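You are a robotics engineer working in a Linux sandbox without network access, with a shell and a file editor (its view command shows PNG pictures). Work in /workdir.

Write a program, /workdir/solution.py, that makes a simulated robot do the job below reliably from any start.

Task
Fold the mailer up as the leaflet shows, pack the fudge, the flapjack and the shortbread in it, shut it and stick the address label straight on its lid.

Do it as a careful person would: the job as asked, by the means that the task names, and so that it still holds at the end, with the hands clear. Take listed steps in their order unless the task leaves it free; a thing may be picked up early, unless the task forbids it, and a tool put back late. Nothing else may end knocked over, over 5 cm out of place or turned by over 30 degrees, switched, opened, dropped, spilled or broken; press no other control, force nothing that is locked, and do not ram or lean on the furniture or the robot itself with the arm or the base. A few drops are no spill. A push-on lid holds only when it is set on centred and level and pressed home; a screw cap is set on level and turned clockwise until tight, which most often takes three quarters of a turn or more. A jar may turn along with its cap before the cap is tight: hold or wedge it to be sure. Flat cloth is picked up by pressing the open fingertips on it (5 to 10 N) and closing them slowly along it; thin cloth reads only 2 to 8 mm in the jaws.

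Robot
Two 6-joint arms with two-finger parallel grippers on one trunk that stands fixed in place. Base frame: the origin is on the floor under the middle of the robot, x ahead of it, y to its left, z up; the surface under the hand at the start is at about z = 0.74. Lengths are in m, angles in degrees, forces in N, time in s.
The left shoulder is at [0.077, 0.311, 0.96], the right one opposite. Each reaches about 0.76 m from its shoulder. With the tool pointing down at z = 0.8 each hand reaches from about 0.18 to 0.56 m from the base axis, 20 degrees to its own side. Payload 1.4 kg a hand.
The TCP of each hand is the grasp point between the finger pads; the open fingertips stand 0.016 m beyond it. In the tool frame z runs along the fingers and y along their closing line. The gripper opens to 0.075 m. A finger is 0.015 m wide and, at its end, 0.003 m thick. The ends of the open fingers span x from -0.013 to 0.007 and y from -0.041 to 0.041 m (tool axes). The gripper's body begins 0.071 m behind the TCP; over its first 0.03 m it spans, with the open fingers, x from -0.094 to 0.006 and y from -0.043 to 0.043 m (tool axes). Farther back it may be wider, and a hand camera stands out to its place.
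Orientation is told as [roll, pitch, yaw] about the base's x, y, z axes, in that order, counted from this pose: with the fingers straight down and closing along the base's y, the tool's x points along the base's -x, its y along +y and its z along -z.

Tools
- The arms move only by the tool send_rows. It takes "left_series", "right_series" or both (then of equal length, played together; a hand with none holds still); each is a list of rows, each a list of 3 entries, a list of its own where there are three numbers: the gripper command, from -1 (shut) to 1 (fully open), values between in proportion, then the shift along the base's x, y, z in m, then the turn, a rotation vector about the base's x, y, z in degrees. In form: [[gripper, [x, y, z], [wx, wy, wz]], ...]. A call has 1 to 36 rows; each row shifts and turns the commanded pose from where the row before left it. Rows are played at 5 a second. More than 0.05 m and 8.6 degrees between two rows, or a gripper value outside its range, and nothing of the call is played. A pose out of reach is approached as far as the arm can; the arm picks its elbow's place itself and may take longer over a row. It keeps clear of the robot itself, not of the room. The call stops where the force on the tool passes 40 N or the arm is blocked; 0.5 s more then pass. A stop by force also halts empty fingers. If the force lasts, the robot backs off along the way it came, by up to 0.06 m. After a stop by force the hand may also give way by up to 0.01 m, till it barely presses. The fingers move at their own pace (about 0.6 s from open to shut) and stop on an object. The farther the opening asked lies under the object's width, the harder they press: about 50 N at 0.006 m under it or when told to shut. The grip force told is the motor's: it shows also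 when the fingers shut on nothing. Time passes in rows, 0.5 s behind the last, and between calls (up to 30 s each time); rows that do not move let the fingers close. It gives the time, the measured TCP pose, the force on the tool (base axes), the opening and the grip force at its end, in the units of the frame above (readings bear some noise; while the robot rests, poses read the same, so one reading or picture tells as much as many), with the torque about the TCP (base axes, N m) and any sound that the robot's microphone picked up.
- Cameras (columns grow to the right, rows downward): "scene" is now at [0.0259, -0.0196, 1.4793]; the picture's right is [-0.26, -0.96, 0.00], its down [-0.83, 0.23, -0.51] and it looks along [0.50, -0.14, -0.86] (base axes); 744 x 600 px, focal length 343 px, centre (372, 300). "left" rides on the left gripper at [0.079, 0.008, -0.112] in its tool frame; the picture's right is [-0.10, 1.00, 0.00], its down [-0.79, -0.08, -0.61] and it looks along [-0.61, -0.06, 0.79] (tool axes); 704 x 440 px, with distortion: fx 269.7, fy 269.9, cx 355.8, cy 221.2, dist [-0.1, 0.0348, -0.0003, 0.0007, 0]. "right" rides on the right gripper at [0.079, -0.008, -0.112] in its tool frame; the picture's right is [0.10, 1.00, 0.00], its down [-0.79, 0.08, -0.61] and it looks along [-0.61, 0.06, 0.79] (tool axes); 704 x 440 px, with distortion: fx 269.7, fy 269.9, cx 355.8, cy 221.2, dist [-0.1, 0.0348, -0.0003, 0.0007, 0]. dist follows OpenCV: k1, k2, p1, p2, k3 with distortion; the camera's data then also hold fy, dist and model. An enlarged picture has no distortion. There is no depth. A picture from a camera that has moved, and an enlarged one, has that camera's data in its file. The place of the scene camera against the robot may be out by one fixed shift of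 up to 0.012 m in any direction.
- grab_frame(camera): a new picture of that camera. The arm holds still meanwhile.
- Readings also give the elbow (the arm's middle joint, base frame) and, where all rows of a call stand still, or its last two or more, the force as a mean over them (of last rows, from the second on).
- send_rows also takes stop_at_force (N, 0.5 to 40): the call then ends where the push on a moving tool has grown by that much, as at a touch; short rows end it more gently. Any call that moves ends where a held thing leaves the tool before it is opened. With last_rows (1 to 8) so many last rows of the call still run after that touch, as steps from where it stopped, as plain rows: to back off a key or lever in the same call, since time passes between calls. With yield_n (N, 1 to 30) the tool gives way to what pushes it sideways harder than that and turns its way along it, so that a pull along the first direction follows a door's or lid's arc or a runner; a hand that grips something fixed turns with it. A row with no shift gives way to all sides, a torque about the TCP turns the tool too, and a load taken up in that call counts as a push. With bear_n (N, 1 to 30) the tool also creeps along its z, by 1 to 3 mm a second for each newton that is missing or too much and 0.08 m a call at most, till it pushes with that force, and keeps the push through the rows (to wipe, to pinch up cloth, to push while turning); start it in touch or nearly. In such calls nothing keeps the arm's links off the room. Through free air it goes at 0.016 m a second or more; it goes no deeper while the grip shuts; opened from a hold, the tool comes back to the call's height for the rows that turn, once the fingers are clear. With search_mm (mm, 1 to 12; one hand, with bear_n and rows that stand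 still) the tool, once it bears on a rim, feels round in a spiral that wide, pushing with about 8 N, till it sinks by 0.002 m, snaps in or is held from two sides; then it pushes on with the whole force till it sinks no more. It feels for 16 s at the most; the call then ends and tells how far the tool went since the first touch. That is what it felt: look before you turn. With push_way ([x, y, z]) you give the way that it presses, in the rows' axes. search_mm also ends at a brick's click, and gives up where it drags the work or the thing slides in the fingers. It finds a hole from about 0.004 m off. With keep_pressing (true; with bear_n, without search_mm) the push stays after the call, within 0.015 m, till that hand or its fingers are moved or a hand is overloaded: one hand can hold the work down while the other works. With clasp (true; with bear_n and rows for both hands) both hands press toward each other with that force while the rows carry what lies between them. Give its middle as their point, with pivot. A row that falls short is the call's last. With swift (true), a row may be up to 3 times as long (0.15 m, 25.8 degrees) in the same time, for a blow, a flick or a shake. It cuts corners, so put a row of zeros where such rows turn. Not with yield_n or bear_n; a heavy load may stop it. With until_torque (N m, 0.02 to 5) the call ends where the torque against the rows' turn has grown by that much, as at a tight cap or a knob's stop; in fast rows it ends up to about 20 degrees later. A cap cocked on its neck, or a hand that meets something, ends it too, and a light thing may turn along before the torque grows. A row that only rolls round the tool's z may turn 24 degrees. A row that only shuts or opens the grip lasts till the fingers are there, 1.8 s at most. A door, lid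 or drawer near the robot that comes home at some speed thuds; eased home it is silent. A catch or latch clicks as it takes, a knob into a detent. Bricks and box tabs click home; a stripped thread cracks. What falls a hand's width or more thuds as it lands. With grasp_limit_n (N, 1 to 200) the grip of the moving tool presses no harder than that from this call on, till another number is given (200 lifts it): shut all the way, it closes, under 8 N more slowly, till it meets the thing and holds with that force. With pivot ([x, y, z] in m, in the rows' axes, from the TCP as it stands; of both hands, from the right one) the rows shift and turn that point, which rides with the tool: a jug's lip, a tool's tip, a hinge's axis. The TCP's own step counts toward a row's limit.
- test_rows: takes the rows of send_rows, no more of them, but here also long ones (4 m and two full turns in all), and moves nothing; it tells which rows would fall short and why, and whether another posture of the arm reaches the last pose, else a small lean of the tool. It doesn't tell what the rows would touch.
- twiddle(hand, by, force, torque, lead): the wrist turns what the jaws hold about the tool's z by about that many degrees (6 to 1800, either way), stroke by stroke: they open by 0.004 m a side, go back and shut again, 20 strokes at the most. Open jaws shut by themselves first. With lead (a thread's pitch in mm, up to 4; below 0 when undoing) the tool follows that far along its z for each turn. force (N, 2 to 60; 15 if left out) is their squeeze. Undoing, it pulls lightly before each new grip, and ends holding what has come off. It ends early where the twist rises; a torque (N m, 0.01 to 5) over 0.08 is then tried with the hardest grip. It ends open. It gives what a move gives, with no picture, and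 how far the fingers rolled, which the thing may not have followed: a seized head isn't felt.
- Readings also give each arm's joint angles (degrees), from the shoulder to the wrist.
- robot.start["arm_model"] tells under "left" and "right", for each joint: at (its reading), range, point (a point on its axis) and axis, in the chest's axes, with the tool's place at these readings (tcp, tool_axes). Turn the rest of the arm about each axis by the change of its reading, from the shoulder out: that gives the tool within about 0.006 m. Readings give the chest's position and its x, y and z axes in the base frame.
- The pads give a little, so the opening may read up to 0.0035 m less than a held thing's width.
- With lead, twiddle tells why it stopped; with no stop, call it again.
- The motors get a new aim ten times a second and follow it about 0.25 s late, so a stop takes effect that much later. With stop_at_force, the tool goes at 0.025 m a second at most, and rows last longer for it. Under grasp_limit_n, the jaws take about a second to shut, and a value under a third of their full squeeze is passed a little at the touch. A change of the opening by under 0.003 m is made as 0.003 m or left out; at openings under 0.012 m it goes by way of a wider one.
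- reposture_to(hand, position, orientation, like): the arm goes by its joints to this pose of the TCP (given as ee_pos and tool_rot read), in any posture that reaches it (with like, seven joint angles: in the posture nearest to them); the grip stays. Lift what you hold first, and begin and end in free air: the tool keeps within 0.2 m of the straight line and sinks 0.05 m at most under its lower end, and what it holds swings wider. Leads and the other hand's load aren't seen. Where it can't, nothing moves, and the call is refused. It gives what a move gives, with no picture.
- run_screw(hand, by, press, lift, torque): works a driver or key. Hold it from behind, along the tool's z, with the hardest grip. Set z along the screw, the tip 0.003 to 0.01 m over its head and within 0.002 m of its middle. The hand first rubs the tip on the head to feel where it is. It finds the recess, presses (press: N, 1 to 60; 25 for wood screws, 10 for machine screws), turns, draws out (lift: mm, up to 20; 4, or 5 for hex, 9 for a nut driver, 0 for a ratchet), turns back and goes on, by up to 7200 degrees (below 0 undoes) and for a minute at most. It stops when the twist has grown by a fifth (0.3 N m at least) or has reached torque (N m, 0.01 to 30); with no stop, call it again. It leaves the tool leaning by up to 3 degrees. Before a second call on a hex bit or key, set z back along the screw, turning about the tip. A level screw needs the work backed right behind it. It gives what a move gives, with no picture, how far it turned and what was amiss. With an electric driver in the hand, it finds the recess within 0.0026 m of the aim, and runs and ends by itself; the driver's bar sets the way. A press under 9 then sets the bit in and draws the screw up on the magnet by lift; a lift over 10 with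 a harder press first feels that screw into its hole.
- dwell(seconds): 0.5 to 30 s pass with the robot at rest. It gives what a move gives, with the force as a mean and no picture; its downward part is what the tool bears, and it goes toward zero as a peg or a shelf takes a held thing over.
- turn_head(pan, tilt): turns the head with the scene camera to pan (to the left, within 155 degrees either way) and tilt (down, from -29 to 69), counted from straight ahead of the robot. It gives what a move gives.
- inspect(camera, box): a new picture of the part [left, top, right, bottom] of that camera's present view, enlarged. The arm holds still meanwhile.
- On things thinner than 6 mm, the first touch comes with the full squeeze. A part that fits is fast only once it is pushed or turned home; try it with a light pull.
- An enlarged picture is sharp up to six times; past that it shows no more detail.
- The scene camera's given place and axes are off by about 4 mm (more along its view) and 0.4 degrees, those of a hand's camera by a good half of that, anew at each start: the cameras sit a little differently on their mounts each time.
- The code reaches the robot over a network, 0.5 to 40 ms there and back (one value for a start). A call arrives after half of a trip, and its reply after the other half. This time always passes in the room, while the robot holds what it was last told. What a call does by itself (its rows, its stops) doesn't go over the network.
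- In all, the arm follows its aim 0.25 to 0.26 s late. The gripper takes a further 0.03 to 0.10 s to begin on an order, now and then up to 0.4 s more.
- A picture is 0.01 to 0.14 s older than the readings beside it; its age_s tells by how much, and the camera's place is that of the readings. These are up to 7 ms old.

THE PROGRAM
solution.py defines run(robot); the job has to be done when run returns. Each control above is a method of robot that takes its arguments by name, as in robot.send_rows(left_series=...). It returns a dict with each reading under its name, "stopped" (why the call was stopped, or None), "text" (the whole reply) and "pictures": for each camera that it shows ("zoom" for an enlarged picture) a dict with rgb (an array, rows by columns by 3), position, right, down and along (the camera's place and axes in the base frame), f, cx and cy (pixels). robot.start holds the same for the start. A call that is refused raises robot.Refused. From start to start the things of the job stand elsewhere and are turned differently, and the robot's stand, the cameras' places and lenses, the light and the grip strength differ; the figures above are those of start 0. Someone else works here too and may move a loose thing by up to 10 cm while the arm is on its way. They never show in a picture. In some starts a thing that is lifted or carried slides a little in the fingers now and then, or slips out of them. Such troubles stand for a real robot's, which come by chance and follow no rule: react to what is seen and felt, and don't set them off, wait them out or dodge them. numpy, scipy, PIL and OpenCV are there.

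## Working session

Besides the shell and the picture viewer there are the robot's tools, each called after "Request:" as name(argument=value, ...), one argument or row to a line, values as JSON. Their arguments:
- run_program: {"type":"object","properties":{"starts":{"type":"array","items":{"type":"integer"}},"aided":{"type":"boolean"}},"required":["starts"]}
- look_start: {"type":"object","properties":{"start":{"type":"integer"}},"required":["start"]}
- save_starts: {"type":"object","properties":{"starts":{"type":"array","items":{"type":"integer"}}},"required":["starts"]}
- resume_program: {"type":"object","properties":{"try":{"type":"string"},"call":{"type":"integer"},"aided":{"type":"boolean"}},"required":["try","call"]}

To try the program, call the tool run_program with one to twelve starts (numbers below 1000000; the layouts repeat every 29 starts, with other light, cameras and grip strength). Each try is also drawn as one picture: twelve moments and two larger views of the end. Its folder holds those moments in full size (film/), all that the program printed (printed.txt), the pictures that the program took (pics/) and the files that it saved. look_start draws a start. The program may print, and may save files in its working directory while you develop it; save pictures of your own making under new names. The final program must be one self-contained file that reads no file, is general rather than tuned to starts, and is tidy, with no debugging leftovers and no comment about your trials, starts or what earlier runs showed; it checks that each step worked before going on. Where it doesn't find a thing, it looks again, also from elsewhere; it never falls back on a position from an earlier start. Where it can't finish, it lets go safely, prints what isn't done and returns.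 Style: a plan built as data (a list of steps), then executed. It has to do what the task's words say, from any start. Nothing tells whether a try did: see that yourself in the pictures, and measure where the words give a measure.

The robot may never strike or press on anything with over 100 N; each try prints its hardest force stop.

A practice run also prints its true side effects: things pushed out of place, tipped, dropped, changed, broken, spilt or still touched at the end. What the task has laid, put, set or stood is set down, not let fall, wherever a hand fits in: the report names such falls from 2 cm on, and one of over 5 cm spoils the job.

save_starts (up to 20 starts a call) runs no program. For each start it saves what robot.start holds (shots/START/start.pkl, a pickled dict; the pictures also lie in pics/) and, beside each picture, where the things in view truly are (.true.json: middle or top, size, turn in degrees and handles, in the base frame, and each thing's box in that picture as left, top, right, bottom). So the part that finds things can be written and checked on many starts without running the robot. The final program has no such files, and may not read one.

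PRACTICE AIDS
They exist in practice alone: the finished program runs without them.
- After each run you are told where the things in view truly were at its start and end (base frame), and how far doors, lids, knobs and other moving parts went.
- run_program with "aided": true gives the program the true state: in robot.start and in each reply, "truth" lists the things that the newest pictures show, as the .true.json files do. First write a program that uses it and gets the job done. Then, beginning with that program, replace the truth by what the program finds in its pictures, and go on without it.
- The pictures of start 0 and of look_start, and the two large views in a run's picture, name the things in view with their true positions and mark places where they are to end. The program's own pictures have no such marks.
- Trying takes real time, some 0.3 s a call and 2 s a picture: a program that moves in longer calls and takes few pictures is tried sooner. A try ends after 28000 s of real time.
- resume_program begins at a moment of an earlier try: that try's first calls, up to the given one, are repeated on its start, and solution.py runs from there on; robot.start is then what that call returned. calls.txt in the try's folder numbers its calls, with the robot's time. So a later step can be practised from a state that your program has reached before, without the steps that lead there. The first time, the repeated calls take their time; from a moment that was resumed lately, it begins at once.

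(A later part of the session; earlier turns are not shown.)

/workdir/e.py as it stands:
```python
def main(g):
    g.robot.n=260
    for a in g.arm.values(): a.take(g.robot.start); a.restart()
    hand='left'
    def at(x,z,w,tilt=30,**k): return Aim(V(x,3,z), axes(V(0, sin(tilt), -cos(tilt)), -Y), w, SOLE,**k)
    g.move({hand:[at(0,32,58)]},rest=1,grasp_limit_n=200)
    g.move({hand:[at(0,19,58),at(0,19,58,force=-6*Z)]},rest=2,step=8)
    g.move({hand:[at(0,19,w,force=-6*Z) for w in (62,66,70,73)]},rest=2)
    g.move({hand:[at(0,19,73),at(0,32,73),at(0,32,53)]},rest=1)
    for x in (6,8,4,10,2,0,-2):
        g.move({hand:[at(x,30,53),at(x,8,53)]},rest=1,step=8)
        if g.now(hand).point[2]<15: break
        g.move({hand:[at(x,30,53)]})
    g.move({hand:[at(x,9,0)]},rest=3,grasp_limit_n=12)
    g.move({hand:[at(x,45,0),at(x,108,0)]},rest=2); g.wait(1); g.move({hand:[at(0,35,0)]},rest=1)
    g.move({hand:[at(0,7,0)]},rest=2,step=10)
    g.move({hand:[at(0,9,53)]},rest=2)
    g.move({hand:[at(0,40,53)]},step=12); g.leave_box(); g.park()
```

```bash
cd /workdir; echo TRIES=3 > e.py; ./mk; wc -l src/*.py
```

```text
  203 src/a_arm.py
  307 src/b_vis.py
  310 src/c_rig.py
  723 src/d_job.py
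  103 src/dev.py
 1646 total
```

```bash
cd /workdir; cat src/a_arm.py
```

```text
"""Folds a roll-end mailer, packs three sweets in it, shuts it and labels it.

Lengths are in mm, angles in degrees, forces in N. The mailer's own frame has its origin under the
middle of its base, X to the right, Y toward the lid and Z up.
"""
import copy
import re
from collections import namedtuple
from contextlib import suppress

import cv2
import numpy as np
from scipy.spatial.transform import Rotation

X, Y, Z = np.eye(3)
SIDE = {'left': -1, 'right': 1}
OTHER = {'left': 'right', 'right': 'left'}


class Trouble(Exception):
    """A step did not work."""


def V(*values):
    return np.array(values, float)


def sin(degrees):
    return np.sin(np.radians(degrees))


def cos(degrees):
    return np.cos(np.radians(degrees))


def atan(y, x):
    return np.degrees(np.arctan2(y, x))


def norm(v):
    return float(np.linalg.norm(v))


def unit(v):
    return np.asarray(v, float) / norm(v)


def cross(a, b):
    return V(a[1] * b[2] - a[2] * b[1], a[2] * b[0] - a[0] * b[2], a[0] * b[1] - a[1] * b[0])


def spin(axis, degrees):
    k = np.array([[0, -axis[2], axis[1]], [axis[2], 0, -axis[0]], [-axis[1], axis[0], 0]])
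    return np.eye(3) + sin(degrees) * k + (1 - cos(degrees)) * k @ k


def Rw(vector):
    return Rotation.from_rotvec(vector, degrees=True).as_matrix()


def wof(R):
    return Rotation.from_matrix(R).as_rotvec(degrees=True)


def axes(z, x):
    """Tool axes with the fingers along z and the hand's camera toward x."""
    z = unit(z)
    x = unit(x - z * (x @ z))
    return np.c_[x, cross(z, x), z]


# ---------------------------------------------------------------- the arms
UPPER_ARM, FOREARM, WRIST, HAND, HAND_OFFSET = 264, 252.2, 73.9, 166.1, 44.7
JOINT_RANGE = np.array([[-148, 173], [-88, 118], [2, 175], [-87, 87], [3, 177], [-117, 117]])
SERVO = V(80, 80, 80, 20, 10, 10) * 1e3 * np.pi / 180      # N mm for each degree of lag
GEARS = V(40, 40, 40, 2.5, 2.5, 2.5) * 1e3                 # N mm for each degree that the motors do not read
TRUNK = V(164, 869)                                        # the hands keep ahead of this x or above this z
TIP = V(-2, 0, 16)
OPEN = 75


def arm_shape(hand, p, R):
    """Joint angles, spare reach, and a point and an axis for each joint, with the TCP at p."""
    s, z = SIDE[hand], R[:, 2]
    root, knuckle = V(60, -300 * s, 960), p - z * HAND - R[:, 0] * HAND_OFFSET
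    pan = atan(knuckle[1] - root[1], knuckle[0] - root[0])
    ahead, left = V(cos(pan), sin(pan), 0), V(-sin(pan), cos(pan), 0)
    u = unit(z - left * (z @ left))
    shoulder, wrist = root + 20 * ahead, knuckle - u * WRIST
    r, height = (wrist - shoulder) @ ahead, wrist[2] - shoulder[2]
    spare = UPPER_ARM + FOREARM - np.hypot(r, height)
    span = min(np.hypot(r, height), UPPER_ARM + FOREARM - 1e-3)
    rise = atan(height, r) + np.degrees(np.arccos(np.clip((UPPER_ARM ** 2 + span ** 2 - FOREARM ** 2) / (2 * UPPER_ARM * span), -1, 1)))
    elbow = shoulder + UPPER_ARM * (ahead * cos(rise) + Z * sin(rise))
    dip = atan(elbow[2] - wrist[2], (wrist - elbow) @ ahead)
    k = cross(u, left)
    joints = V(s * pan, 90 - rise, 13.8 + rise + dip, atan(-u[2], u @ ahead) - dip - 13.76,
               90 - s * np.degrees(np.arcsin(np.clip(z @ left, -1, 1))), s * atan(R[:, 0] @ cross(k, z), -R[:, 0] @ k))
    return joints, spare, np.array([root, shoulder, elbow, wrist, knuckle, knuckle]), np.array([Z, left, left, left, k, z])


def jacobian(hand, p, R, point):
    """Shift of the point and turn of the tool for a degree of each joint."""
    _, _, points, directions = arm_shape(hand, p, R)
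    return np.r_[np.cross(directions, point - points).T * np.pi / 180, directions.T]


def bent(hand, p, R, change):
    """The pose after each joint has turned by so many degrees."""
    _, _, points, directions = arm_shape(hand, p, R)
    for point, direction, angle in reversed(list(zip(points, directions, change))):
        turn = spin(direction, angle)
        p, R = point + turn @ (p - point), turn @ R
    return p, R


class Aim(namedtuple('Aim', 'point R width at force', defaults=(0, TIP, np.zeros(3)))):
    """The tool's point `at` is to lie at `point`, with axes R and that opening, and to push with `force`."""

    def tcp(self):
        return self.point - self.R @ self.at

    def about(self, at):
        return self._replace(point=self.tcp() + self.R @ at, at=at)

    def moved(self, by, **changes):
        return self._replace(point=self.point + by, **changes)

    def toward(self, other, u):
        start = self.about(other.at)
        return Aim(start.point + u * (other.point - start.point), Rw(u * wof(other.R @ self.R.T)) @ self.R,
                   self.width + u * (other.width - self.width), other.at, self.force + u * (other.force - self.force))


class Arm:
    """Keeps apart where a hand truly is, what its motors read and what they are told."""

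    def __init__(self, hand, reading):
        self.hand = hand
        self.offsets, self.mount, self.trim = np.zeros(6), np.zeros(6), np.zeros(6)
        self.aim = Aim(np.zeros(3), np.eye(3), reading[hand + '_gripper_width'] * 1e3)
        self.take(reading)
        self.restart()

    def take(self, reading):
        turn = Rotation.from_euler('xyz', reading[self.hand + '_tool_rot'], degrees=True).as_matrix()
        self.read = np.array(reading[self.hand + '_ee_pos']) * 1e3, turn @ np.diag([-1., 1, -1])
        self.width = reading[self.hand + '_gripper_width'] * 1e3
        self.squeeze = reading[self.hand + '_grasp_force']
        self.force = np.array(reading[self.hand + '_force'])

    def restart(self):
        self.told, self.trim = self.read, np.zeros(6)
        self.aim = self.aim._replace(force=np.zeros(3))
        self.aim = self.now()

    def torques(self, aim):
        return jacobian(self.hand, aim.tcp(), aim.R, aim.point)[:3].T @ aim.force * 180 / np.pi

    def now(self, at=None):
        """Where the hand truly is."""
        at = self.aim.at if at is None else at
        load = self.torques(self.aim) / GEARS if self.aim.force.any() else 0
        p, R = bent(self.hand, *self.read, self.offsets - load)
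        return self.aim._replace(point=p + R @ at, R=R, at=at)

    def order(self, aim):
        """The pose to tell the motors, so that the hand truly meets the aim and pushes as it says; the wrist may give up a few degrees."""
        s = SIDE[self.hand]
        p, R = bent(self.hand, aim.tcp(), aim.R, self.trim - self.offsets + self.torques(aim) * (1 / SERVO + 1 / GEARS))
        for _ in range(3):
            joints = arm_shape(self.hand, p, R)[0]
            over = np.clip(np.clip(joints, *JOINT_RANGE.T) - joints, -4, 4) * V(0, 0, 0, 1, -s, s)
            if over.any():
                eased = bent(self.hand, p, R, over)[1]
                p, R = p + (R - eased) @ aim.at, eased
        return p, R

    def ease(self, aim):
        """How far the aim lies inside the arm's reach, its joints' ranges and the room that the trunk leaves it; roughly in degrees."""
        p, R = self.order(aim)
        joints, spare, _, _ = arm_shape(self.hand, p, R)
        half = max(43, aim.width / 2 + 32)
        hull = p + np.array([(x, y, z) for x, y, z in ((-94, half, -71), (6, half, -71), (-94, 43, -101), (101, 16, -116)) for y in (y, -y)]) @ R.T
        return min(spare / 2, (joints - JOINT_RANGE[:, 0]).min(), (JOINT_RANGE[:, 1] - joints).min(), (hull[:, ::2] - TRUNK).max(1).min() / 1.5)

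    def between(self, a, b, u):
        """The aim part of the way from a to b. Wide turns go as the joints would, which keeps the wrist in its range."""
        aim, s = a.toward(b, u), SIDE[self.hand]
        if u < 1 and norm(wof(b.R @ a.R.T)) > 35:
            change = arm_shape(self.hand, b.tcp(), b.R)[0] - arm_shape(self.hand, a.tcp(), a.R)[0]
            return aim._replace(R=bent(self.hand, a.tcp(), a.R, u * change * V(s, 1, 1, 1, -s, s))[1])
        return aim

    def miss(self):
        now = self.now()
        return np.r_[self.aim.point - now.point, wof(self.aim.R @ now.R.T)]

    def retrim(self):
        J = jacobian(self.hand, self.aim.tcp(), self.aim.R, self.aim.point) * V(1, 1, 1, 3, 3, 3)[:, None]
        self.trim = np.clip(self.trim + .8 * np.linalg.solve(J.T @ J + .2 * np.eye(6), J.T @ (self.miss() * V(1, 1, 1, 3, 3, 3))), -4, 4)
```

```bash
cd /workdir; cat src/c_rig.py
```

```text
class Frame:
    """The frame of a panel of the mailer: as the mailer's own while all lies flat, and folded along with the panel."""

    def __init__(self, box, panel='base'):
        self.R, middle = (each[NAMES.index(panel)] for each in place_panels(box))
        self.origin = middle - self.R[:, 2] * CARD / 2

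    def out(self, aim):
        return aim._replace(point=self.origin + self.R @ aim.point, R=self.R @ aim.R, force=self.R @ aim.force)

    def into(self, aim):
        return aim._replace(point=(aim.point - self.origin) @ self.R, R=self.R.T @ aim.R, force=aim.force @ self.R)


def frame_at(x, y, yaw=-90):
    return Frame(dict(FLAT, x=x, y=y, yaw=yaw))


ROOM = frame_at(0, 0)
Block = namedtuple('Block', 'middle way size')      # a thing that stands on the table; its size along its way, across it and up
# Hand poses for calibration: distance ahead, distance aside, height, lean aside, lean ahead, roll.
LOOKOUTS = ((410, 110, 145, 40, 10, 235), (340, 155, 125, 35, -20, 215), (420, 130, 130, -10, -10, 190),
            (385, 185, 130, 40, 10, 100), (310, 150, 145, 10, -25, 65))


class Rig:
    """Moves the hands and keeps track of the mailer."""

    def __init__(self, robot):
        self.robot = robot
        self.arm = {hand: Arm(hand, robot.start) for hand in SIDE}
        self.box, self.overview, self.scene_shift = None, None, np.zeros(6)
        self.grips, self.blocks, self.rolled, self.clicks = {}, [], [], 0

    @property
    def frame(self):
        return Frame(dict(self.box, z=0, roll=0, pitch=0))

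    def on(self, panel, aim, **changes):
        """An aim at the flat blank, carried along with that panel."""
        return self.frame.into(Frame(dict(self.box, **changes), panel).out(aim))

    def aim(self, hand):
        return self.frame.into(self.arm[hand].aim)

    def now(self, hand, at=None):
        return self.frame.into(self.arm[hand].now(at))

    def ease(self, hand, aims, frame=None):
        frame = frame or self.frame
        return min(self.arm[hand].ease(frame.out(aim)) for aim in aims)

    def outline(self):
        """Points on the mailer's edges, in its own frame."""
        Rs, ts = place_panels(dict(self.box, x=0, y=0, yaw=0))
        return (np.einsum('nij,nj->ni', Rs[EDGE_PANEL], EDGE_POINT) + ts[EDGE_PANEL] - TABLE * Z)[::2]

    def room(self, points, x, y, yaw=-90):
        """How near these points of the mailer's frame come to the other things, with the mailer at that place."""
        points, least = points @ spin(Z, yaw).T + V(x, y, 0), np.inf
        for middle, way, size in self.blocks:
            beside = abs((points - middle) @ np.c_[way, cross(Z, way)]) - size[:2] / 2
            least = min(least, np.maximum(beside.max(1), points[:, 2] - size[2]).min())
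        return least

    def lane(self, x, wish, points=()):
        """The y near the wished one that leaves room for the mailer and for those points of its frame."""
        points = np.array([*self.outline(), *points])
        return float(min(range(-144, 164, 4), key=lambda y: 12 * max(0, 16 - self.room(points, x, y)) + abs(y - wish)))

    def waypoint(self, start, end):
        """A place (x, y, yaw) between two others by which the mailer best passes the other things."""
        points = self.outline()

        def cost(via):
            places = [a + u * (b - a) for a, b in ((start, via), (via, end)) for u in (.33, .67, 1)]
            return sum(max(0, 8 - self.room(points, *place)) ** 2 for place in places) + norm(via - (start + end) / 2)

        vias = [start + (end - start) * V(.5, .5, turned) + V(ahead, aside, 0)
                for ahead in (0, -25, 25) for aside in (0, -20, 20, -45, 45) for turned in (.5, .15, .85)]
        return min((via for via in vias if via[0] >= min(start[0], end[0], 320)), key=cost)

    def take(self, reply):
        for arm in self.arm.values():
            arm.take(reply)
        self.clicks += str(reply.get('heard')).count('click')
        return reply

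    def move(self, paths, frame=None, step=35, turn=7, rest=0, **options):
        """Leads each hand through its aims, both in time with each other; step and turn are the most for one row."""
        frame = frame or self.frame
        aims = {hand: [self.arm[hand].aim] for hand in paths}
        for k in range(max(map(len, paths.values()))):
            legs = {hand: (aims[hand][-1], frame.out(path[min(k, len(path) - 1)])) for hand, path in paths.items()}
            count = int(np.ceil(max(max(norm(b.point - a.about(b.at).point) / step, norm(wof(b.R @ a.R.T)) / turn, .1) for a, b in legs.values())))
            for hand, (a, b) in legs.items():
                aims[hand] += [self.arm[hand].between(a, b, (j + 1) / count) for j in range(count)]
        queue = [dict(zip(aims, now)) for now in zip(*aims.values())][1:]
        queue += queue[-1:] * rest
        while queue:
            rows, done = self.rows(queue)
            reply = self.take(self.robot.send_rows(**{hand + '_series': [row[hand] for row in rows] for hand in queue[0]}, **options))
            stop = reply['stopped'] or ('out of reach' in reply['text'] and 'out of reach')
            if stop:
                row = re.search(r'row (\d+)', reply['text'])
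                done = done[:int(row.group(1)) if row else 1]
            for hand, arm in self.arm.items():
                arm.aim = queue[done[-1]].get(hand, arm.aim)
                arm.told = arm.read if stop else arm.order(arm.aim) if hand in queue[0] else arm.told
            queue = queue[done[-1] + 1:]
            short = re.findall(r'short by ([\d.]+) m and ([\d.]+) deg', reply['text'])
            slight = stop == 'out of reach' and short and (np.array(short, float) < (.008, 7)).all()
            if stop and not slight and 'left the tool' not in stop:
                for arm in self.arm.values():
                    arm.restart()
                raise Trouble('the arm was stopped: ' + stop)
        if any(not self.arm[hand].aim.width and not 1 < self.arm[hand].width < 6 for hand in self.grips):
            raise Trouble('the mailer is not in the jaws')

    def rows(self, queue):
        """The rows of one call that lead through the first aims of the queue, and the aim that each row leads to."""
        told, rows, done = {hand: self.arm[hand].told for hand in queue[0]}, [], []
        for k, aims in enumerate(queue):
            goal = {hand: self.arm[hand].order(aim) for hand, aim in aims.items()}
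            steps = {hand: (goal[hand][0] - told[hand][0], wof(goal[hand][1] @ told[hand][1].T)) for hand in aims}
            parts = int(max(max(norm(shift) / 49, norm(swing) / 8.5) for shift, swing in steps.values())) + 1
            if len(rows) + parts > 36:
                break
            rows += [{hand: [float(np.clip(aims[hand].width / OPEN * 2 - 1, -1, 1)), (shift / parts / 1e3).tolist(), (swing / parts).tolist()]
                      for hand, (shift, swing) in steps.items()}] * parts
            done += [k] * parts
            told = goal
        return rows, done

    def settle(self, *hands, within=1.5):
        """Takes out what the hands hang short of their aims."""
        for _ in range(3):
            off = [hand for hand in hands if norm(self.arm[hand].miss() * V(1, 1, 1, 2, 2, 2)) > within]
            if not off:
                return
            for hand in off:
                self.arm[hand].retrim()
            self.move({hand: [ROOM.into(self.arm[hand].aim)] for hand in off}, ROOM, rest=1)

    def forget_trim(self, *hands):
        for hand in hands:
            self.arm[hand].trim = np.zeros(6)

    def insist(self, hand, way, within=3, most=8, slacken=True):
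        """Pushes harder, or less hard, along that way till the hand is level with its aim."""
        extra = 0
        for _ in range(4):
            short = (self.aim(hand).point - self.now(hand).point) @ way
            more = np.clip(extra + short * (.25 + .25 * way[2] ** 2), -most * slacken, most) - extra
            if abs(short) < within or abs(more) < .3:
                break
            extra += more
            self.move({hand: [self.aim(hand)._replace(force=self.aim(hand).force + more * way)]}, rest=1)
        return abs(short) < within

    def check_card(self, what, *hands):
        """Makes sure that these hands have shut on card, and hard."""
        weak = [hand for hand in hands if self.arm[hand].squeeze < 25]
        if weak:
            self.move({hand: [self.aim(hand)._replace(width=width) for width in (14, 14, 14, 0)] for hand in weak}, rest=3, grasp_limit_n=200)
        if not all(1 < self.arm[hand].width < 5 and self.arm[hand].squeeze > 25 for hand in hands):
            raise Trouble(f'{what} is not firmly in the jaws')

    def attach(self, hand, panel):
        """Notes where the jaws have shut on an upright panel, and that the panel now lies between them."""
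        held = Frame(self.box, panel)
        normal, now = held.R[:, 2] * V(1, 1, 0), self.arm[hand].now()
        self.shift(normal * (held.into(now).point[2] - CARD / 2) / (normal @ normal) @ self.frame.R)
        self.grips[hand] = panel, Frame(self.box, panel).into(now._replace(R=self.arm[hand].aim.R))

    def carry(self, hand, **changes):
        return self.on(*self.grips[hand], **changes)

    def shift(self, by):
        self.box['x'], self.box['y'] = (self.frame.origin + self.frame.R @ by)[:2]

    def park(self, *hands):
        hands = hands or SIDE
        self.forget_trim(*hands)
        self.move({hand: [Aim(V(SIDE[hand] * 360, 290, 210), axes(-Z, V(SIDE[hand], -1, 0)))] for hand in hands}, ROOM)

    def stand_aside(self, *hands):
        self.forget_trim(*hands)
        self.move({hand: [Aim(V(SIDE[hand] * 500, 210, 230), axes(-Z, V(SIDE[hand], -1, 0)))] for hand in hands}, ROOM)

    def withdraw(self):
        """Lets go, and takes the hands out of the work along their fingers."""
        self.grips.clear()
        for hand, arm in self.arm.items():
            arm.restart()
            free = ROOM.into(arm.aim)._replace(width=max(arm.aim.width, min(arm.width + 16, OPEN)))
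            out = free.moved(-70 * free.R[:, 2])
            for path in ([free] * 4, [out], [out.moved((210 - out.point[2]) * Z)]) * int(free.point[2] < 190):
                try:
                    self.move({hand: path}, ROOM, step=20)
                except Trouble:
                    with suppress(Trouble):
                        self.move({hand: [ROOM.into(arm.aim).moved(V(0, 20 * np.sign(450 - arm.aim.point[0]), 20))]}, ROOM)
        for hand in SIDE:
            with suppress(Trouble):
                self.park(hand)

    # ------------------------------------------------------------ looking
    def scene(self):
        self.overview = self.robot.grab_frame(camera='scene')['pictures']['scene']
        view = View(self.overview)
        view.move(self.scene_shift)
        return view

    def zoom(self, centre, radius):
        """An enlarged scene picture round that place of the base frame."""
        wide = View(self.overview)
        u, v = wide.project(centre)
        half = min(wide.f[0] * radius / ((centre - wide.eye) @ wide.R[2]), 290)
        u, v = np.clip(u, half * 1.24, wide.rgb.shape[1] - half * 1.24), np.clip(v, half, wide.rgb.shape[0] - half)
        view = View(self.robot.inspect(camera='scene', box=[int(u - half * 1.24), int(v - half), int(u + half * 1.24), int(v + half)])['pictures']['zoom'])
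        view.move(self.scene_shift)
        return view

    def hand_view(self, hand, corrected=True):
        view, arm = View(self.robot.grab_frame(camera=hand)['pictures'][hand]), self.arm[hand]
        if corrected:
            (p, R), now = arm.read, arm.now(np.zeros(3))
            view.eye = now.point + now.R @ ((view.eye - p) @ R + arm.mount[:3])
            view.R = view.R @ R @ Rw(arm.mount[3:]).T @ now.R.T
        return view

    def find_blank(self, **slack):
        box = {**FLAT, **(self.box or {}), **search_blank(self.scene())}
        view = self.zoom(Frame(box).out(Aim(V(0, 80, 0), np.eye(3))).point, 290)
        box, shift, share, _ = fit(view, box, dict(x=20, y=20, yaw=4, **slack), (12, 8, 5, 3, 1.5, 1.2))
        if share < .45:
            raise Trouble('the flat mailer is not to be seen')
        self.box, self.scene_shift = box, self.scene_shift + shift
        return share

    def look(self, guesses=({},), **slack):
        """Brings the mailer's place and the named angles up to date from the scene camera, by the guess that fits best."""
        view = self.zoom(self.frame.origin + self.frame.R @ V(0, 40, 70), 250)
        fits = [fit(view, dict(self.box, **guess), {'x': 10, 'y': 10, 'yaw': 3, **slack}, (12, 8, 5, 3, 1.5, 1.2)) for guess in guesses]
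        self.box, _, share, doubt = max(fits, key=lambda each: each[2])
        return share

    def refind(self):
        """Looks for the mailer all round the place where it was."""
        view, box = self.zoom(self.frame.origin + self.frame.R @ V(0, 40, 70), 330), self.box
        places = [dict(x=box['x'] + ahead, y=box['y'] + aside, yaw=box['yaw'] + turn)
                  for ahead in range(-105, 106, 35) for aside in range(-105, 106, 35) for turn in (-14, 0, 14)]
        fits = sorted((fit(view, dict(box, **place), dict(x=25, y=25, yaw=8), (16, 10, 6, 3)) for place in places), key=lambda each: -each[2])
        self.box = fits[0][0]
        self.look([box] + [each[0] for each in fits[:4]], **({} if self.rolled else dict(front=8, back=8)))

    def look_down(self, hand, **slack):
        """As look, but with the hand's camera, if that sees enough."""
        box, _, share, _ = fit(self.hand_view(hand), self.box, {'x': 6, 'y': 6, 'yaw': 2, **slack}, (16, 10, 6, 3, 1.5, 1.2))
        if share > .33:
            self.box = box

    def search(self, what, hand, finder, centre, radius):
        """Looks for a thing with the scene camera, and then from above with that hand's."""
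        found = finder(self.scene(), centre, radius)
        found = found and finder(self.zoom(found.middle, 130), found.middle, 110)
        for ahead, aside in ((0, 0), (-90, 60), (40, -110)):
            if not found:
                self.move({hand: [Aim(V(-centre[1] + SIDE[hand] * aside, 400 + ahead, 200), spin(X, 10) @ axes(-Z, -Y), OPEN)]}, ROOM, rest=1)
                found = finder(self.hand_view(hand), centre, radius)
        if not found:
            raise Trouble(f'the {what} is not to be seen')
        return found

    def wait(self, seconds):
        self.take(self.robot.dwell(seconds=seconds))

    def calibrate(self):
        """Learns each joint's reading error, and where the cameras sit, from hand pictures of the flat mailer."""
        weights, lines, values = V(1, 1, 1, 5, 5, 5), [], []
        centre = V(self.box['x'], self.box['y'], TABLE)
        for ahead, aside, height, lean, pitch, roll in LOOKOUTS:
            self.move({hand: [Aim(V(s * aside - .7 * self.box['y'], ahead, height),
                                  spin(Y, s * lean) @ spin(X, -pitch) @ axes(-Z, V(s * sin(roll), cos(roll), 0)), at=np.zeros(3))]
                       for hand, s in SIDE.items()}, ROOM, rest=1)
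            for k, hand in enumerate(SIDE):
                view, (p, R) = self.hand_view(hand, False), self.arm[hand].read
                _, shift, share, doubt = fit(view, self.box, dict(ex=10, ey=10, ez=8, wx=4, wy=4, wz=4), (24, 16, 10, 10, 6, 6, 3, 3, 1.5, 1.2))
                if share > .42 and max(doubt.values()) < 2.5:
                    line = np.zeros((6, 27))
                    line[:, 12 * k:12 * k + 12] = np.c_[jacobian(hand, p, R, view.eye), np.kron(np.eye(2), R)]
                    line[:, 24:] = -np.c_[np.r_[X, 0, 0, 0], np.r_[Y, 0, 0, 0], np.r_[cross(Z, view.eye - centre) * np.pi / 180, Z]]
                    lines.append(line * weights[:, None])
                    values.append(shift * weights)
        A, b = np.array(lines), np.array(values)
        spread = np.r_[np.tile([.6, .6, .6, 3, 3, 3, 2.5, 2.5, 2.5, .25, .25, .25], 2), 10, 10, .4]
        if min(A[:, 0, 0].astype(bool).sum(), A[:, 0, 12].astype(bool).sum()) < 4:
            raise Trouble('the hand cameras did not see the mailer')
        x = np.linalg.solve(np.einsum('nij,nik->jk', A, A) + np.diag(spread ** -2.), np.einsum('nij,ni->j', A, b))
        if np.sqrt(np.mean((A @ x - b) ** 2)) > 1.6:
            raise Trouble('the hand pictures do not agree')
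        for k, arm in enumerate(self.arm.values()):
            arm.offsets, arm.mount = x[12 * k:12 * k + 6], x[12 * k + 6:12 * k + 12]
            arm.aim = arm.now()
        eye = View(self.overview).eye + self.scene_shift[:3]
        self.scene_shift += np.r_[V(*x[24:26], 0) + cross(Z, eye - centre) * np.radians(x[26]), 0, 0, x[26]]
        self.box.update(x=self.box['x'] + x[24], y=self.box['y'] + x[25], yaw=self.box['yaw'] + x[26])
```

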